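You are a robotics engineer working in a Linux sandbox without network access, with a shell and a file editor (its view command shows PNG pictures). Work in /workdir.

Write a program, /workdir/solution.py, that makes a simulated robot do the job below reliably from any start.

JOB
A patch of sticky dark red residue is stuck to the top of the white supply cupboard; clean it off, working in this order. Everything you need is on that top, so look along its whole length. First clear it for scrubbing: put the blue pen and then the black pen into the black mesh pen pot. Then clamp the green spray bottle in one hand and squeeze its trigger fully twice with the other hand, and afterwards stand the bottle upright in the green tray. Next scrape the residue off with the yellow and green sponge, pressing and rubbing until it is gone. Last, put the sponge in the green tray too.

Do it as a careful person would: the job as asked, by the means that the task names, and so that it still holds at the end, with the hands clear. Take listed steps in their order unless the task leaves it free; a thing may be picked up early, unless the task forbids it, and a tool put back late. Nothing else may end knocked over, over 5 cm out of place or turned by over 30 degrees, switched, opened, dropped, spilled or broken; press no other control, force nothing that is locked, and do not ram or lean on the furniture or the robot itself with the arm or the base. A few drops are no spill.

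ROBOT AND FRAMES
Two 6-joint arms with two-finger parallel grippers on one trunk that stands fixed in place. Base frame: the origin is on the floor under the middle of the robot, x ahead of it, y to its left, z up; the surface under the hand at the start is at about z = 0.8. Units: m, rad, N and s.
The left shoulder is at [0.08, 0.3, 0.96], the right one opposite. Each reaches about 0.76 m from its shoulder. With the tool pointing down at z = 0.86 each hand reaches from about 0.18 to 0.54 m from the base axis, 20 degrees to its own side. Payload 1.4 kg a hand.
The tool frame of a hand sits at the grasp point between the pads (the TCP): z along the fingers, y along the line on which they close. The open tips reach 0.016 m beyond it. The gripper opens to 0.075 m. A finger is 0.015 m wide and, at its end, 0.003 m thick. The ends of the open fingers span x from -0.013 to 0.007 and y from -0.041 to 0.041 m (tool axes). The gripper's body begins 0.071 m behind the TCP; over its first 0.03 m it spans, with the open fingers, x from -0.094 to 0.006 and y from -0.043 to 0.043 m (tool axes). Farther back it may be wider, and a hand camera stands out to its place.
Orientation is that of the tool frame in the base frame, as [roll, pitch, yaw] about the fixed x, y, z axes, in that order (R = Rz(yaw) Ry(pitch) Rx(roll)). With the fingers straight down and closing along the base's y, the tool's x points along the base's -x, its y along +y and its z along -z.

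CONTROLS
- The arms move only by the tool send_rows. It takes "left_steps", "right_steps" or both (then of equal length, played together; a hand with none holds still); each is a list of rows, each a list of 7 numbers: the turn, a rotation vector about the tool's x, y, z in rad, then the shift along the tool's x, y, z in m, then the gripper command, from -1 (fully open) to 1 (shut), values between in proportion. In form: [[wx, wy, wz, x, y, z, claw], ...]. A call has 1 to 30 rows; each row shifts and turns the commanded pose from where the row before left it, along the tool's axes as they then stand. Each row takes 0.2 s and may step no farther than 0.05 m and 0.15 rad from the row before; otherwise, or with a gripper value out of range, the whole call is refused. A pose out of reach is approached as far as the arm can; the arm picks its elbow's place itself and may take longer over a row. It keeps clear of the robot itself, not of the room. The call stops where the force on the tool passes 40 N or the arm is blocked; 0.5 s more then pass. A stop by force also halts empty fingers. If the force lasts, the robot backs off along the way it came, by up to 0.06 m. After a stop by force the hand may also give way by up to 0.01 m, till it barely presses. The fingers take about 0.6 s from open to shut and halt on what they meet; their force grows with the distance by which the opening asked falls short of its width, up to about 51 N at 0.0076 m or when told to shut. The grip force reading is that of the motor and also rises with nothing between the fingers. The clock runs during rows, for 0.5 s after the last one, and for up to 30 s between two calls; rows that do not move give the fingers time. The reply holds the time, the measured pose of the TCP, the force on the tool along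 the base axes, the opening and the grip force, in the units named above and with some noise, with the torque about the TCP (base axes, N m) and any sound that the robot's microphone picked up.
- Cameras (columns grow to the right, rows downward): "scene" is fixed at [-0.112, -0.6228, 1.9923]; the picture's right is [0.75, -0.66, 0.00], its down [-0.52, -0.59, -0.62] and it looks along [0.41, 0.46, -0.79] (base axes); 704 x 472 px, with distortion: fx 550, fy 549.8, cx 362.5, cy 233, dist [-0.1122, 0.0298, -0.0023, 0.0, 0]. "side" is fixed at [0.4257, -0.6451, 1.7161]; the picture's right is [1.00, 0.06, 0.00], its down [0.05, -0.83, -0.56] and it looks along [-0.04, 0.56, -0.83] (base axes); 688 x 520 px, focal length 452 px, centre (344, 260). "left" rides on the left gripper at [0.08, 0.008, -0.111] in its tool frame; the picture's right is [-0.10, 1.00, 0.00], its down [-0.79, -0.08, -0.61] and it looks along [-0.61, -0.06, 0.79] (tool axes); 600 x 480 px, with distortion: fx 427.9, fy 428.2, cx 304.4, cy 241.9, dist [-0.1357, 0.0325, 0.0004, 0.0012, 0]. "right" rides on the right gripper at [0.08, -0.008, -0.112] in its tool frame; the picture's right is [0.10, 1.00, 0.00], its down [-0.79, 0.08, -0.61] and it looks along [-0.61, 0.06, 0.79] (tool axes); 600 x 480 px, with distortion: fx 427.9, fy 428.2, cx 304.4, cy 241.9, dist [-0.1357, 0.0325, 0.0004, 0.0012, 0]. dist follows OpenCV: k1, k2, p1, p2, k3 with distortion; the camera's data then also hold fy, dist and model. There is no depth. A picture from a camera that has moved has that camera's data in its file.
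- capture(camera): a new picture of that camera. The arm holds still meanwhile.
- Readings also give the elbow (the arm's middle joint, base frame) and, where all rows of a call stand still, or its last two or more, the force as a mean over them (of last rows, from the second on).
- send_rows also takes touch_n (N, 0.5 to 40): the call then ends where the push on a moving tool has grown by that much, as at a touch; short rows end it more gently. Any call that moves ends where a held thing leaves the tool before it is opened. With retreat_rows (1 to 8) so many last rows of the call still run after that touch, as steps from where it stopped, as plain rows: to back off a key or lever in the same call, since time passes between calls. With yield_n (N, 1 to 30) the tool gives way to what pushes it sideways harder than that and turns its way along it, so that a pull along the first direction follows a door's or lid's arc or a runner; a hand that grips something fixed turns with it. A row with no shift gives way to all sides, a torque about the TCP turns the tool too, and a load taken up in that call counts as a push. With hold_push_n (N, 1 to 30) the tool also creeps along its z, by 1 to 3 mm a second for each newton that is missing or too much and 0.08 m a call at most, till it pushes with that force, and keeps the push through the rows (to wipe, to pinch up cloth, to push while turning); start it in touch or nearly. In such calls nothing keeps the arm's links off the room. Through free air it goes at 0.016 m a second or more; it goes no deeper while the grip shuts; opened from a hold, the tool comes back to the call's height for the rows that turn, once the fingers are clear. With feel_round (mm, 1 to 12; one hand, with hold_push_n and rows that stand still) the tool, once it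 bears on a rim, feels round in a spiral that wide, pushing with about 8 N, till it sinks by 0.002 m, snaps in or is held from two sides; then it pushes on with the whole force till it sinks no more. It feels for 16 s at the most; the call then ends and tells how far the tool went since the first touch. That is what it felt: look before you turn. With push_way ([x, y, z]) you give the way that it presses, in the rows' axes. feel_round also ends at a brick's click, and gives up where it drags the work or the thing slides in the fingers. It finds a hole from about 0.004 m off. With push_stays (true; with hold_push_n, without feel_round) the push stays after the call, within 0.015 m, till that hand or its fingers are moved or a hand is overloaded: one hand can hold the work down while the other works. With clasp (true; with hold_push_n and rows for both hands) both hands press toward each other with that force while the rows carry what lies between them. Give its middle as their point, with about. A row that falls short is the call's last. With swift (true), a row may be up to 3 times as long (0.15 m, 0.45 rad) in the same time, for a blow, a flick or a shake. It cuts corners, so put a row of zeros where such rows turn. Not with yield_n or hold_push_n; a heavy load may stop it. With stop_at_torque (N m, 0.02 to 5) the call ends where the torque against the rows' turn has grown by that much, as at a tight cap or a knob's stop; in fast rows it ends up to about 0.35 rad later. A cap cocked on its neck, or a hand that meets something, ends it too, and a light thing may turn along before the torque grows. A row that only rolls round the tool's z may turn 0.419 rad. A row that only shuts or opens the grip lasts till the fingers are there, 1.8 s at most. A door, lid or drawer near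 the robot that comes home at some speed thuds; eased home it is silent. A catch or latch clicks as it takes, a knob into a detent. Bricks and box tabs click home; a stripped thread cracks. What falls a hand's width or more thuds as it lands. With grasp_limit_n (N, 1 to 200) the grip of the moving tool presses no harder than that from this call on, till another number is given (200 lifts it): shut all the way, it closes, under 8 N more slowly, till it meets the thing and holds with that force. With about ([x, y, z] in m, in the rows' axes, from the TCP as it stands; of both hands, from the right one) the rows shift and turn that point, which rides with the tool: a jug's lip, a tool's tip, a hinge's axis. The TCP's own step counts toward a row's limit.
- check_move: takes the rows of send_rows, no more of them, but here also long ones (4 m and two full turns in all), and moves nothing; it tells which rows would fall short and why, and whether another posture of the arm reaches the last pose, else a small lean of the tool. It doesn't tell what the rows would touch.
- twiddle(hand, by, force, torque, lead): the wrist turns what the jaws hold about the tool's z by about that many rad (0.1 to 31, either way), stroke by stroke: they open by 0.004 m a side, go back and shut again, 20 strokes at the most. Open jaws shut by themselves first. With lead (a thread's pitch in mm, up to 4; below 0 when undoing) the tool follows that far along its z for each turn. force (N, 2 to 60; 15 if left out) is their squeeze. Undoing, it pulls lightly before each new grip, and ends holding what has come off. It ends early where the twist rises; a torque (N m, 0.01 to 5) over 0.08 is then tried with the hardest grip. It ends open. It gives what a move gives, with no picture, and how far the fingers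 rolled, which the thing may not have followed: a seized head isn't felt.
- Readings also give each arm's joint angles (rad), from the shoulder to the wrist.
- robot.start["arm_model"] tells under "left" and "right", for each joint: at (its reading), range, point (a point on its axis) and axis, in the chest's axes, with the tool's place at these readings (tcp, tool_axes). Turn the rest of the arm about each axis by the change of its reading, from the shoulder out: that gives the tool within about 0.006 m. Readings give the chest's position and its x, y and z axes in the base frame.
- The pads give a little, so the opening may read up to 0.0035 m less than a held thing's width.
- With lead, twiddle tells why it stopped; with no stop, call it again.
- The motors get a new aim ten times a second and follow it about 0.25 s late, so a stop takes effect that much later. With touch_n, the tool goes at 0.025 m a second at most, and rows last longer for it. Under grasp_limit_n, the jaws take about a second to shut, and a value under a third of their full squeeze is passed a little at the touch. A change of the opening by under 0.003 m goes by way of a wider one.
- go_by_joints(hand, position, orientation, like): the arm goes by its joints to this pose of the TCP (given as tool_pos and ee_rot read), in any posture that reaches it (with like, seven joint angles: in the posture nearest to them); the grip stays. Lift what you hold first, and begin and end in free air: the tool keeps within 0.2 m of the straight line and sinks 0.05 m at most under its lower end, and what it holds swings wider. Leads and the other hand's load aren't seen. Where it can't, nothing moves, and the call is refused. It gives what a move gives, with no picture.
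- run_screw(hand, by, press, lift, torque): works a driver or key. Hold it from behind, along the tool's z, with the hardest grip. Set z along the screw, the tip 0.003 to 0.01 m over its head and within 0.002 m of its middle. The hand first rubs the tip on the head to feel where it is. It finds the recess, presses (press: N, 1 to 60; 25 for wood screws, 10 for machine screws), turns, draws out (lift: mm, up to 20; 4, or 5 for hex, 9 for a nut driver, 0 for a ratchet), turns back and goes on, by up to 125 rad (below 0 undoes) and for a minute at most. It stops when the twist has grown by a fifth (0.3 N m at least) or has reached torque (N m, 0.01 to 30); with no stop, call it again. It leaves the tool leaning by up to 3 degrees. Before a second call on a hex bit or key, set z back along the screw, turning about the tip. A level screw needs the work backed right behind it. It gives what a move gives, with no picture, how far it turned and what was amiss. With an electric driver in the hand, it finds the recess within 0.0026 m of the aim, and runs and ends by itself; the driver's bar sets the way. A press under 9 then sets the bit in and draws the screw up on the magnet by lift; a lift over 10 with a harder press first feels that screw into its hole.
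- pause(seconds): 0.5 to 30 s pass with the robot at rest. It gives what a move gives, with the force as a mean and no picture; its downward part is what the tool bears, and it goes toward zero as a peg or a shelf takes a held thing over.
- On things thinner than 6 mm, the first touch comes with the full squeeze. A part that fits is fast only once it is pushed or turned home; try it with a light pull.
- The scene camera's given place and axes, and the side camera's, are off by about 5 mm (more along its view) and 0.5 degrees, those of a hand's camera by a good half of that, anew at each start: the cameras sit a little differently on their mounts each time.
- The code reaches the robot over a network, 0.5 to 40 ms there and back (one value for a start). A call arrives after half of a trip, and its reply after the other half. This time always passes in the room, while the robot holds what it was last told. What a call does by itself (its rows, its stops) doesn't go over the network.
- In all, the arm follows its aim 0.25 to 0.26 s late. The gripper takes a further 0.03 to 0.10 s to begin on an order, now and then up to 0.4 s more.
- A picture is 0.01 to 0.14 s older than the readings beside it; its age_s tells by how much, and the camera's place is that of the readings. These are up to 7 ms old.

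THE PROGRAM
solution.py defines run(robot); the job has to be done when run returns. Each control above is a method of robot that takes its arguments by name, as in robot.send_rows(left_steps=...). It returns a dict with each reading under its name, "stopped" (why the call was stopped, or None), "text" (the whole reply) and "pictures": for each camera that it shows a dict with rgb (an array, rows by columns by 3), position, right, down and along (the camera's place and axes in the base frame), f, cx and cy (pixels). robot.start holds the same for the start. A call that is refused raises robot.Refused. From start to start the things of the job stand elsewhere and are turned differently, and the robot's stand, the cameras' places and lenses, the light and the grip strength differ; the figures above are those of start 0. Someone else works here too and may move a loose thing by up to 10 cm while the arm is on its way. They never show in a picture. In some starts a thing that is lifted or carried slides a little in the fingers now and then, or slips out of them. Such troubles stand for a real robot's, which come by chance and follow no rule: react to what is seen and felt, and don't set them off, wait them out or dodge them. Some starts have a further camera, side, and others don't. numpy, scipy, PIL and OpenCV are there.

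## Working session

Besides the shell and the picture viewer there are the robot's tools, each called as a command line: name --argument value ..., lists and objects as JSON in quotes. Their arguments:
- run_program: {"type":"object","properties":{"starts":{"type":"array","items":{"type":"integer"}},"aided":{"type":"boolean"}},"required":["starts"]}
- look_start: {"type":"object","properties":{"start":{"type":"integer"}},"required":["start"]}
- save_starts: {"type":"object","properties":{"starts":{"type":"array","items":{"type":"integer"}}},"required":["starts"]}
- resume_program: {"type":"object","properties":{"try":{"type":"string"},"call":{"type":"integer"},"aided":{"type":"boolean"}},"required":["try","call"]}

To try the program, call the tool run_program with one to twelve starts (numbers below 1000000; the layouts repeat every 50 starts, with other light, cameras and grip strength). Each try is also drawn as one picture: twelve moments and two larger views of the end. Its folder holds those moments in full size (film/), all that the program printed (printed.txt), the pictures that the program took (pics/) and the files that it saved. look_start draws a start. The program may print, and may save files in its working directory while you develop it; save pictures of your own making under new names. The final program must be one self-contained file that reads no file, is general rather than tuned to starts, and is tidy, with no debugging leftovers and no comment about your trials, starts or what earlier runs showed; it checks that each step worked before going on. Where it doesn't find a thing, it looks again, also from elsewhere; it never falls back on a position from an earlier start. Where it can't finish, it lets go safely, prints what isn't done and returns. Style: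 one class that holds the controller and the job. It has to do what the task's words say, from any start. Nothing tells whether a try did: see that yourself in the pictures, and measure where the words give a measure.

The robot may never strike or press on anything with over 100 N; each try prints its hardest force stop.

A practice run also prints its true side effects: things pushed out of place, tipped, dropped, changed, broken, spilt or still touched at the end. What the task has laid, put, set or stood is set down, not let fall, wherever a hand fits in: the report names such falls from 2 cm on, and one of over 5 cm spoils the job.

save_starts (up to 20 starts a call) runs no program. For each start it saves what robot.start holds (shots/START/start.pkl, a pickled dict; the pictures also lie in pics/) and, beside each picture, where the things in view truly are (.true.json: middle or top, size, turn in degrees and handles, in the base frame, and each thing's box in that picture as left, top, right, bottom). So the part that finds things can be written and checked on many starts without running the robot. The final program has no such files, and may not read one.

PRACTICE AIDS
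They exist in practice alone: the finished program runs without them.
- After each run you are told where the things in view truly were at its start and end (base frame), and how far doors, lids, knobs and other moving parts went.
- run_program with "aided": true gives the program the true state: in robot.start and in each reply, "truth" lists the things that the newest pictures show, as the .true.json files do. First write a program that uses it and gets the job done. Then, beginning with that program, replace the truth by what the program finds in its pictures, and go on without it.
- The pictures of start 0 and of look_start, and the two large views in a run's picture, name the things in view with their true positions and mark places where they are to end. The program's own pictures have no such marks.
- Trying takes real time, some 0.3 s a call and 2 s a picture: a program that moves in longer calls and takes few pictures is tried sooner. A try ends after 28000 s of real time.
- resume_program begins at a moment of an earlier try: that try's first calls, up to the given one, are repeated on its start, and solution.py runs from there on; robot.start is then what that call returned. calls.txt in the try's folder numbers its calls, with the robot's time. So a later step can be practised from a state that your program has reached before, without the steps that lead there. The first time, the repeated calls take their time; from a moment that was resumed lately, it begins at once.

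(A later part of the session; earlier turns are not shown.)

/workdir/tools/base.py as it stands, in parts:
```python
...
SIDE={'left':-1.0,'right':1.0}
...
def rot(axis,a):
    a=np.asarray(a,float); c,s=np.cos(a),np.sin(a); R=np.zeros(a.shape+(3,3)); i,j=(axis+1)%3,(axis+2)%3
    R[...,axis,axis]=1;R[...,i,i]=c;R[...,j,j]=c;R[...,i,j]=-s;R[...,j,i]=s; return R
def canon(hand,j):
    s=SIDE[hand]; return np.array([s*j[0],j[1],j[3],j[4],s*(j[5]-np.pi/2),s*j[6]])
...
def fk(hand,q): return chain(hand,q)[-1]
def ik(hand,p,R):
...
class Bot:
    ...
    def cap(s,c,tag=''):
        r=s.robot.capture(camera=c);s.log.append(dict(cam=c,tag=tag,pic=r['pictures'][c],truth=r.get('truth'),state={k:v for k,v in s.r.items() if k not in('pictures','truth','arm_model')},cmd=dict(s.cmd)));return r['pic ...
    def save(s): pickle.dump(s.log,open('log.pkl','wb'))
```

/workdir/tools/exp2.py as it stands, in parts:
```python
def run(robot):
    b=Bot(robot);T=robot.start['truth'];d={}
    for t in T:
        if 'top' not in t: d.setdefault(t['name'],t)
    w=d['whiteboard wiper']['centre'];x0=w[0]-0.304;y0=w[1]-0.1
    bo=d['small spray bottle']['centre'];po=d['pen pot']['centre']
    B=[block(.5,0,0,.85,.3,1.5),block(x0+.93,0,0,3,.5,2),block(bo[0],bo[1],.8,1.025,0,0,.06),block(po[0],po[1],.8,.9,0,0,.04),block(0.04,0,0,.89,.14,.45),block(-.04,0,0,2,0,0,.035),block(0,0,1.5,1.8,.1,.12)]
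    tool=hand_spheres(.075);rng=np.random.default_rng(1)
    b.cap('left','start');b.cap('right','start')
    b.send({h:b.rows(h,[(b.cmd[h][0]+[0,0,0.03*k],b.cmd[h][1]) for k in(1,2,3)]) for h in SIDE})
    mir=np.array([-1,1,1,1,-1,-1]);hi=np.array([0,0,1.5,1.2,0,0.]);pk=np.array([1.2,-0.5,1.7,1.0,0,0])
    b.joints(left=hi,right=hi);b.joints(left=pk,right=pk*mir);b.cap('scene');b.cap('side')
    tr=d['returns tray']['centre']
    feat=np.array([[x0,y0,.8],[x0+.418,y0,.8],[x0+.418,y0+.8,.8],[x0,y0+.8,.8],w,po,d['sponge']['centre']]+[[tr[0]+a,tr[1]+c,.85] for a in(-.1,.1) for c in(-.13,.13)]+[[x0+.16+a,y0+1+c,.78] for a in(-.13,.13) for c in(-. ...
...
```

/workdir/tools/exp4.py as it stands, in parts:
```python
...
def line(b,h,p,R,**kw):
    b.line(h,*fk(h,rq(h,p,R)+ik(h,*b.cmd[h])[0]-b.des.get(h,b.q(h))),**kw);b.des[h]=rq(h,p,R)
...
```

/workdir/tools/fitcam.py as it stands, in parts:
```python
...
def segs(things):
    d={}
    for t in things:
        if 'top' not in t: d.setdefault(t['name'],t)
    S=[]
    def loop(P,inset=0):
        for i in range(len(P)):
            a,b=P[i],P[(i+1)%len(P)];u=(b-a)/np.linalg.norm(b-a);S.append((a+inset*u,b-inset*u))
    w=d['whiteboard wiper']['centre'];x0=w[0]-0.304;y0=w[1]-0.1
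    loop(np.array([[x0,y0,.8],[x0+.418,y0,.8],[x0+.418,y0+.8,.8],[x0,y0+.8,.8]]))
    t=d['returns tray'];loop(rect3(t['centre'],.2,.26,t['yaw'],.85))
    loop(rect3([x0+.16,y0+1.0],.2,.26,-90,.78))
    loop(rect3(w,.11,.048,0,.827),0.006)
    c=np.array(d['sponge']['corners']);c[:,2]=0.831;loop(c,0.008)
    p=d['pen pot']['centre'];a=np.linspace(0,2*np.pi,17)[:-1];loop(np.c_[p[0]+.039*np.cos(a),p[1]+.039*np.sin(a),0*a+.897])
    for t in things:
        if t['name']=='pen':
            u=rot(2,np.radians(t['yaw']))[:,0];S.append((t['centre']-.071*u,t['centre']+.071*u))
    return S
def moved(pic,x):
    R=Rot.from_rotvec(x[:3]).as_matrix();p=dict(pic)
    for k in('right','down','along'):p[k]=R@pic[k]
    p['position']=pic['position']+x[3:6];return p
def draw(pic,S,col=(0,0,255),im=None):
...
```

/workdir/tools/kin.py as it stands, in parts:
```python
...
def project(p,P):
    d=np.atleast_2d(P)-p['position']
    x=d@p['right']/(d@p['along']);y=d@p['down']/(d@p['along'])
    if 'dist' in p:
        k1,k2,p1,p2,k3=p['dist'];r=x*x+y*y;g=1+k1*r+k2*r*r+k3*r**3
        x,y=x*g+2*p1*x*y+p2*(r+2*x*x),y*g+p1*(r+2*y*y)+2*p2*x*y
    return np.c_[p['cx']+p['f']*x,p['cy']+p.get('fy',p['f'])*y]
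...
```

View /workdir/view/a.png

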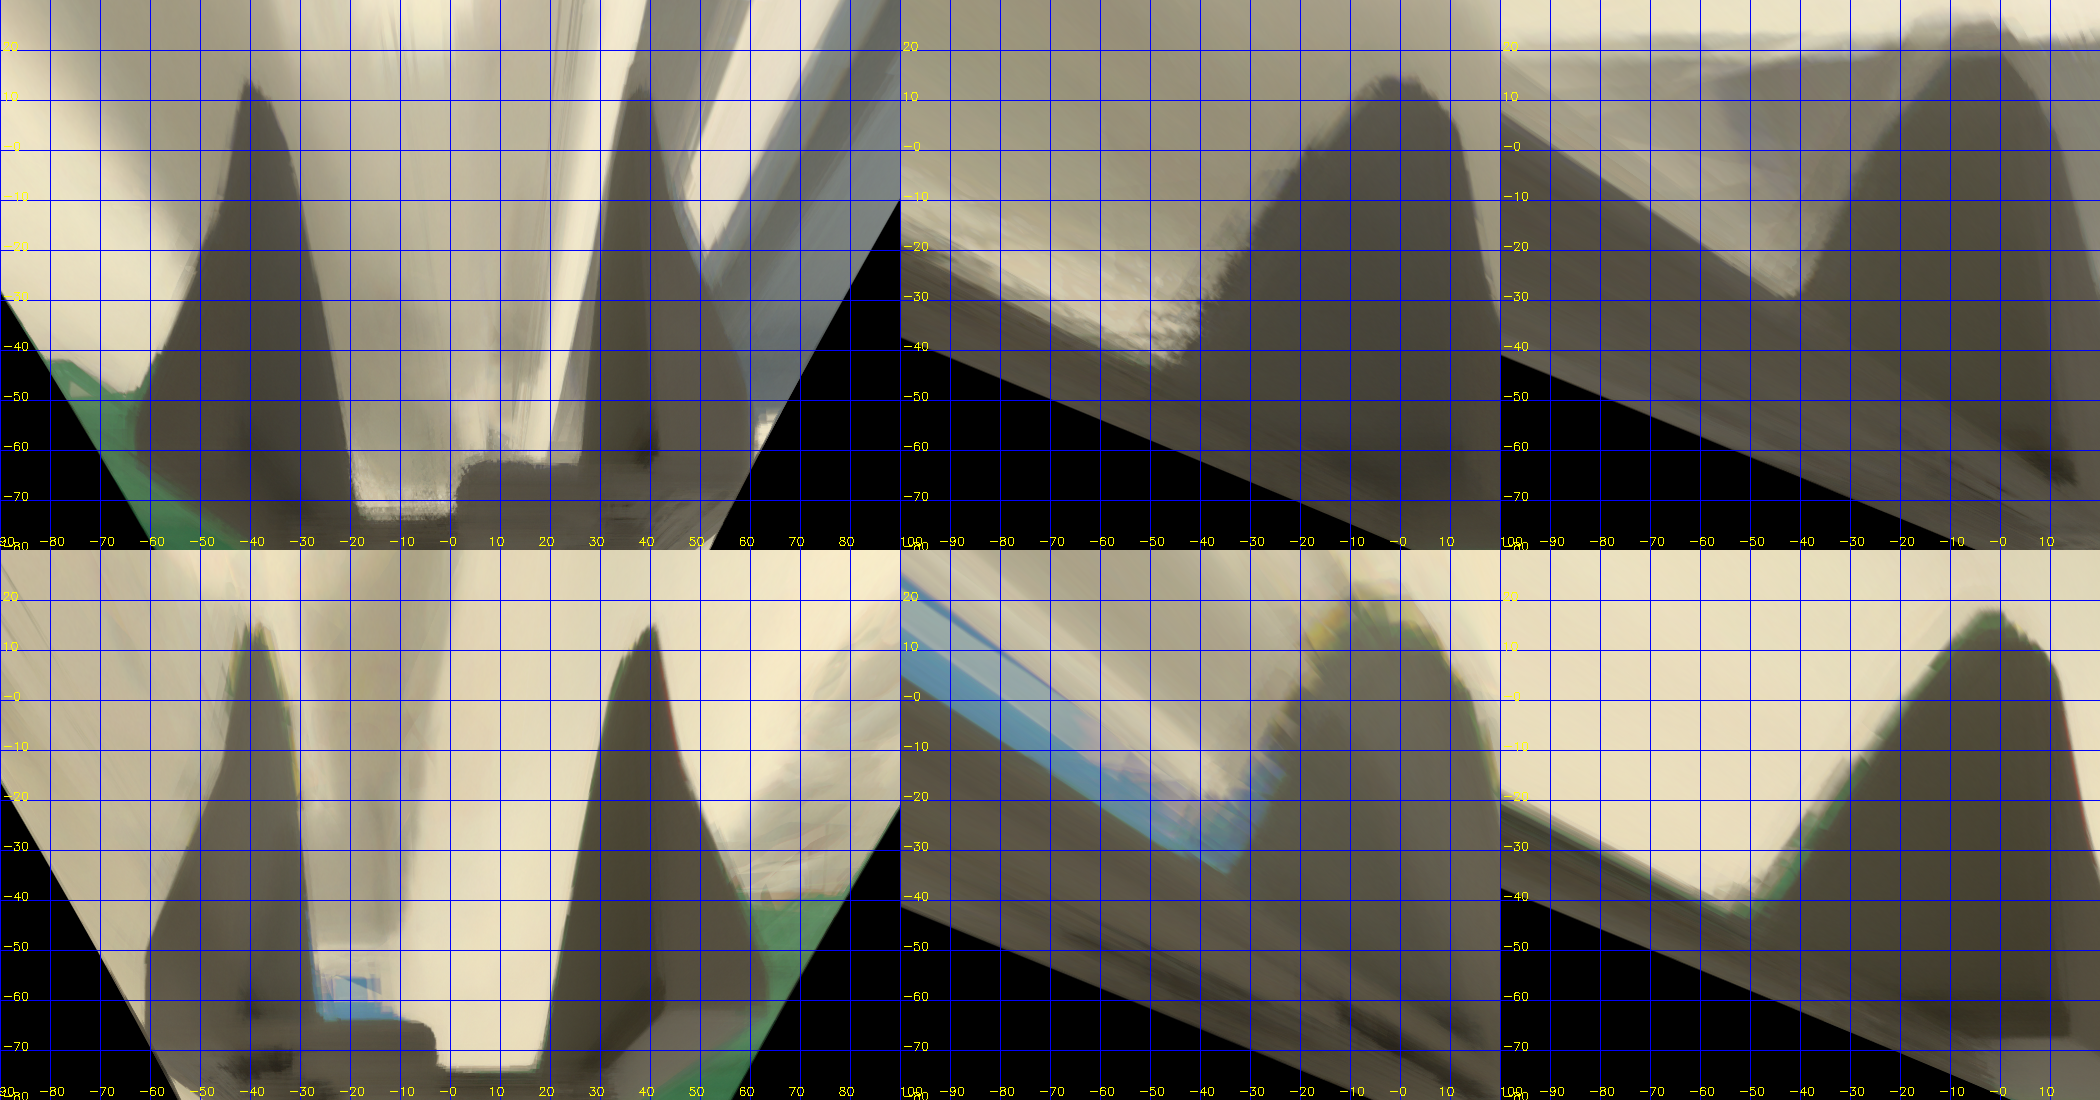

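```bash
cd /workdir; cat > /tmp/r.py <<'E'
import sys;sys.path.insert(0,'tools')
from fitcam import *
S=900;im=np.full((S,S*2,3),255,np.uint8)
def xy(u,v): return int(S/2+u*S/4),int(S*0.4-v*S/4)
for k in np.arange(-2,2.1,.25):
    cv2.line(im,xy(k,-3),xy(k,3),(220,220,220) if k else (0,0,0));cv2.line(im,xy(-2,k),xy(2,k),(220,220,220) if k else (0,0,0));cv2.putText(im,f'{k:g}',xy(k,-2.3),0,.4,(0,0,0));cv2.putText(im,f'{k:g}',xy(-2,k),0,.4,(0,0,0))
H=np.zeros((S,S,3));N=np.zeros((S,S));W=[]
cols=dict(tray=(128,128,0),sponge=(0,100,0),bottle=(0,255,0),collar=(0,128,255),wiper=(255,160,0),pen=(255,0,0),pot=(0,0,0),res=(0,0,200),packed=(200,0,200));lum={}
for s in range(30):
    st=pickle.load(open(f'shots/{s}/start.pkl','rb'))
    T=sum([json.load(open(f'shots/{s}/pics/000_{c}.true.json'))['things'] for c in('scene','side')],[]);d={}
    for t in T:
        if 'top' not in t:d.setdefault(t['name'],t)
    if 'whiteboard wiper' not in d: continue
    w=d['whiteboard wiper']['centre'];x0,y0=w[0]-.304,w[1]-.1
    for c,pic in st['pictures'].items():
        rgb=cv2.GaussianBlur(pic['rgb'].astype(np.float32),(0,0),.8)
        def at(P):
            P=np.atleast_2d(P);uv=project(pic,P);z=(P-pic['position'])@pic['along'];ok=(z>.7*np.linalg.norm(P-pic['position'],axis=1))&(uv>0).all(1)&(uv[:,0]<rgb.shape[1]-1)&(uv[:,1]<rgb.shape[0]-1);uv=uv[ok].round().astype(int);return rgb[uv[:,1],uv[:,0]]
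        G=np.mgrid[.3:.72:.01,-.45:.35:.01].reshape(2,-1).T;px=at(np.c_[G,0*G[:,0]+.8]);l=px.sum(1);white=np.median(px[l>=np.percentile(l,65)],0);W.append((c,*white))
        n=rgb/white;L=np.log(n+0.04);u=L[...,0]-L[...,1];v=L[...,2]-L[...,1]
        if c in SIDE:
            X=np.clip((S/2+u*S/4).astype(int),0,S-1);Y=np.clip((S*.4-v*S/4).astype(int),0,S-1);np.add.at(N,(Y,X),1);np.add.at(H,(Y,X),n[...,::-1]);continue
        b=d.get('small spray bottle');pts=dict(tray=np.array(d['returns tray']['centre'])+np.random.uniform(-1,1,(12,3))*[.08,.1,0],wiper=w,res=[x0+.123,y0+.3,.8])
        if 'sponge' in d: pts['sponge']=np.add(d['sponge']['centre'],[0,0,.016])
        if 'packed tray' in d: pts['packed']=d['packed tray']['centre']
        if 'pen pot' in d: pts['pot']=np.add(d['pen pot']['centre'],[0,0,-.045])
        if b: a=np.array(b['centre'])+rot(2,np.radians(b['yaw']))[:,0]*.0085;pts['bottle']=a+[0,0,-.01];pts['collar']=a+[0,0,.06]
        for k,P in pts.items():
            for p in at(P):
                L=np.log(p/white+.04);cv2.circle(im,xy(L[0]-L[1],L[2]-L[1]),2,cols[k],-1);lum.setdefault(k,[]).append((p/white).max())
im[:,S:]=np.where(N[...,None]>2,np.clip(H/np.maximum(N,1)[...,None]*330,0,255),255)
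for k in np.arange(-2,2.1,.25):
    a,b=xy(k,k);cv2.line(im,(S+a,0),(S+a,S),(200,200,200));cv2.line(im,(S,b),(2*S,b),(200,200,200));cv2.putText(im,f'{k:g}',(S+a,S-10),0,.4,(0,0,0))
cv2.imwrite('view/a.png',im)
for k in lum: print(k,np.percentile(lum[k],[10,50,90]).round(2))
for c in('scene','side','left','right'):
    w=np.array([x[1:] for x in W if x[0]==c]);print(c,np.percentile(w[:,1],[0,50,100]),np.percentile(w[:,0]/w[:,1],[0,50,100]).round(2),np.percentile(w[:,2]/w[:,1],[0,50,100]).round(2))
E
python3 /tmp/r.py
```

```text
tray [0.29 0.45 0.52]
wiper [0.51 0.71 0.78]
res [0.26 0.48 0.74]
sponge [0.21 0.32 0.4 ]
packed [0.12 0.53 0.66]
pot [0.12 0.18 0.22]
bottle [0.31 0.47 1.02]
collar [0.5  0.72 1.08]
scene [ 91.70346832 120.91679382 156.00100708] [0.96 1.06 1.11] [0.78 0.81 0.87]
side [ 72.68819427 121.75166702 165.769104  ] [1.   1.06 1.12] [0.78 0.81 0.86]
left [ 73.90318298 101.05172729 131.95297241] [1.   1.06 1.13] [0.77 0.81 0.85]
right [ 89.95546722 107.47691345 139.17530823] [1.01 1.07 1.16] [0.77 0.8  0.84]
```

View /workdir/view/a.png

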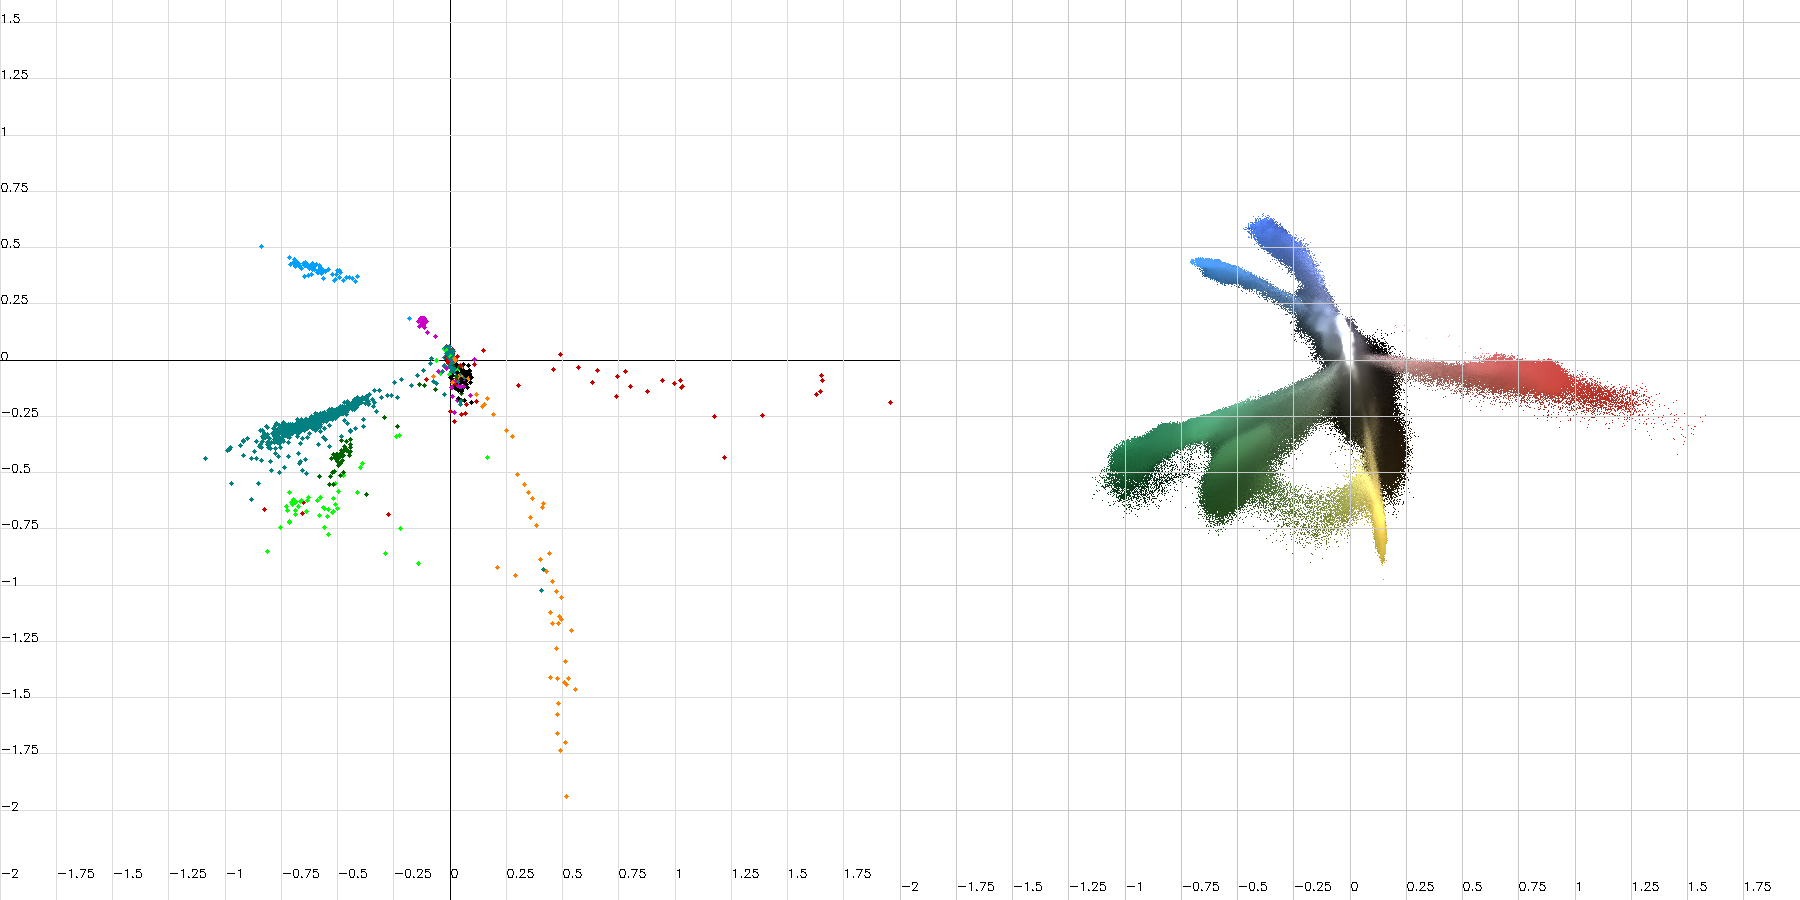

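```bash
cd /workdir; cat > /tmp/r.py <<'E'
import sys;sys.path.insert(0,'tools')
from base import *
np.set_printoptions(precision=3,suppress=True,linewidth=200)
def jac(h,q):
    p,R=fk(h,q);P,RR=fk(h,q+np.eye(6)*1e-5);return np.c_[(P-p)/1e-5,Rot.from_matrix(RR@R.T).as_rotvec()/1e-5].T
for run in('005_start0','005_start3','005_start9'):
    L=pickle.load(open(f'runs/{run}/log.pkl','rb'))
    for h in SIDE:
        D=[];prev=None
        for l in L:
            if l['cam']!=h or 'cmd' not in l or l['tag']=='start': continue
            s=l['state'];q=canon(h,s[h+'_joint angles']);qc=ik(h,*l['cmd'][h])[0]
            tau=-jac(h,q).T@np.r_[s[h+'_ft_force'],s[h+'_torque']]
            if prev is not None: D.append((qc-q,tau,qc-prev))
            prev=qc
        D=np.array(D);e,t,m=D[:,0],D[:,1],D[:,2]
        print(run,h,len(D));K=[];F=[];O=[];Sd=[];C=[]
        for j in range(6):
            K.append(np.polyfit(e[:,j],t[:,j],1)[0]);C.append(np.corrcoef(e[:,j],t[:,j])[0,1]);ok=abs(m[:,j])>.08;A=np.c_[np.sign(m[ok,j]),np.ones(ok.sum())];x=np.linalg.lstsq(A,e[ok,j],rcond=None)[0];F.append(x[0]);O.append(x[1]);Sd.append((e[ok,j]-A@x).std())
        print('  K',np.array(K),'corr',np.array(C));print('  f',np.array(F),'off',np.array(O),'sd',np.array(Sd))
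E
python3 /tmp/r.py
```

```text
005_start0 left 17
  K [ 42.918   8.673  82.595 -40.902  -2.184  10.633] corr [ 0.244  0.207  0.813 -0.51  -0.063  0.375]
  f [0.004 0.01  0.007 0.006 0.007 0.005] off [ 0.003 -0.001 -0.002 -0.001  0.003  0.   ] sd [0.004 0.007 0.009 0.006 0.004 0.004]
005_start0 right 14
  K [ 29.301 -10.488  42.16  -18.392   4.332  -3.615] corr [ 0.162 -0.164  0.551 -0.3    0.249 -0.194]
  f [0.005 0.007 0.012 0.006 0.006 0.005] off [ 0.001  0.003 -0.003 -0.001 -0.001  0.002] sd [0.004 0.01  0.014 0.017 0.005 0.01 ]
005_start3 left 16
  K [112.921  21.116   6.878  25.926  -0.403  -3.663] corr [ 0.545  0.329  0.064  0.352 -0.012 -0.105]
  f [0.005 0.007 0.006 0.005 0.007 0.004] off [ 0.003  0.003 -0.001  0.002  0.001  0.006] sd [0.002 0.004 0.009 0.01  0.005 0.005]
005_start3 right 17
  K [-16.143 -12.817  89.87   10.049  -7.547  -2.295] corr [-0.075 -0.249  0.692  0.116 -0.215 -0.081]
  f [0.003 0.008 0.007 0.006 0.01  0.003] off [-0.002  0.001 -0.001  0.002 -0.003 -0.005] sd [0.002 0.004 0.007 0.005 0.003 0.006]
005_start9 left 15
  K [142.667 -44.931  83.489 -30.625 -14.234   9.459] corr [ 0.464 -0.523  0.673 -0.306 -0.434  0.23 ]
  f [0.003 0.006 0.007 0.006 0.007 0.003] off [-0.001  0.006 -0.005 -0.003 -0.001  0.004] sd [0.003 0.006 0.012 0.01  0.002 0.008]
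005_start9 right 17
  K [ 22.171  16.62   74.535 -15.056 -14.047  12.611] corr [ 0.133  0.358  0.734 -0.186 -0.27   0.527]
  f [0.003 0.008 0.009 0.006 0.008 0.004] off [ 0.     0.001 -0.001 -0.003 -0.001 -0.003] sd [0.003 0.005 0.006 0.004 0.004 0.007]
```

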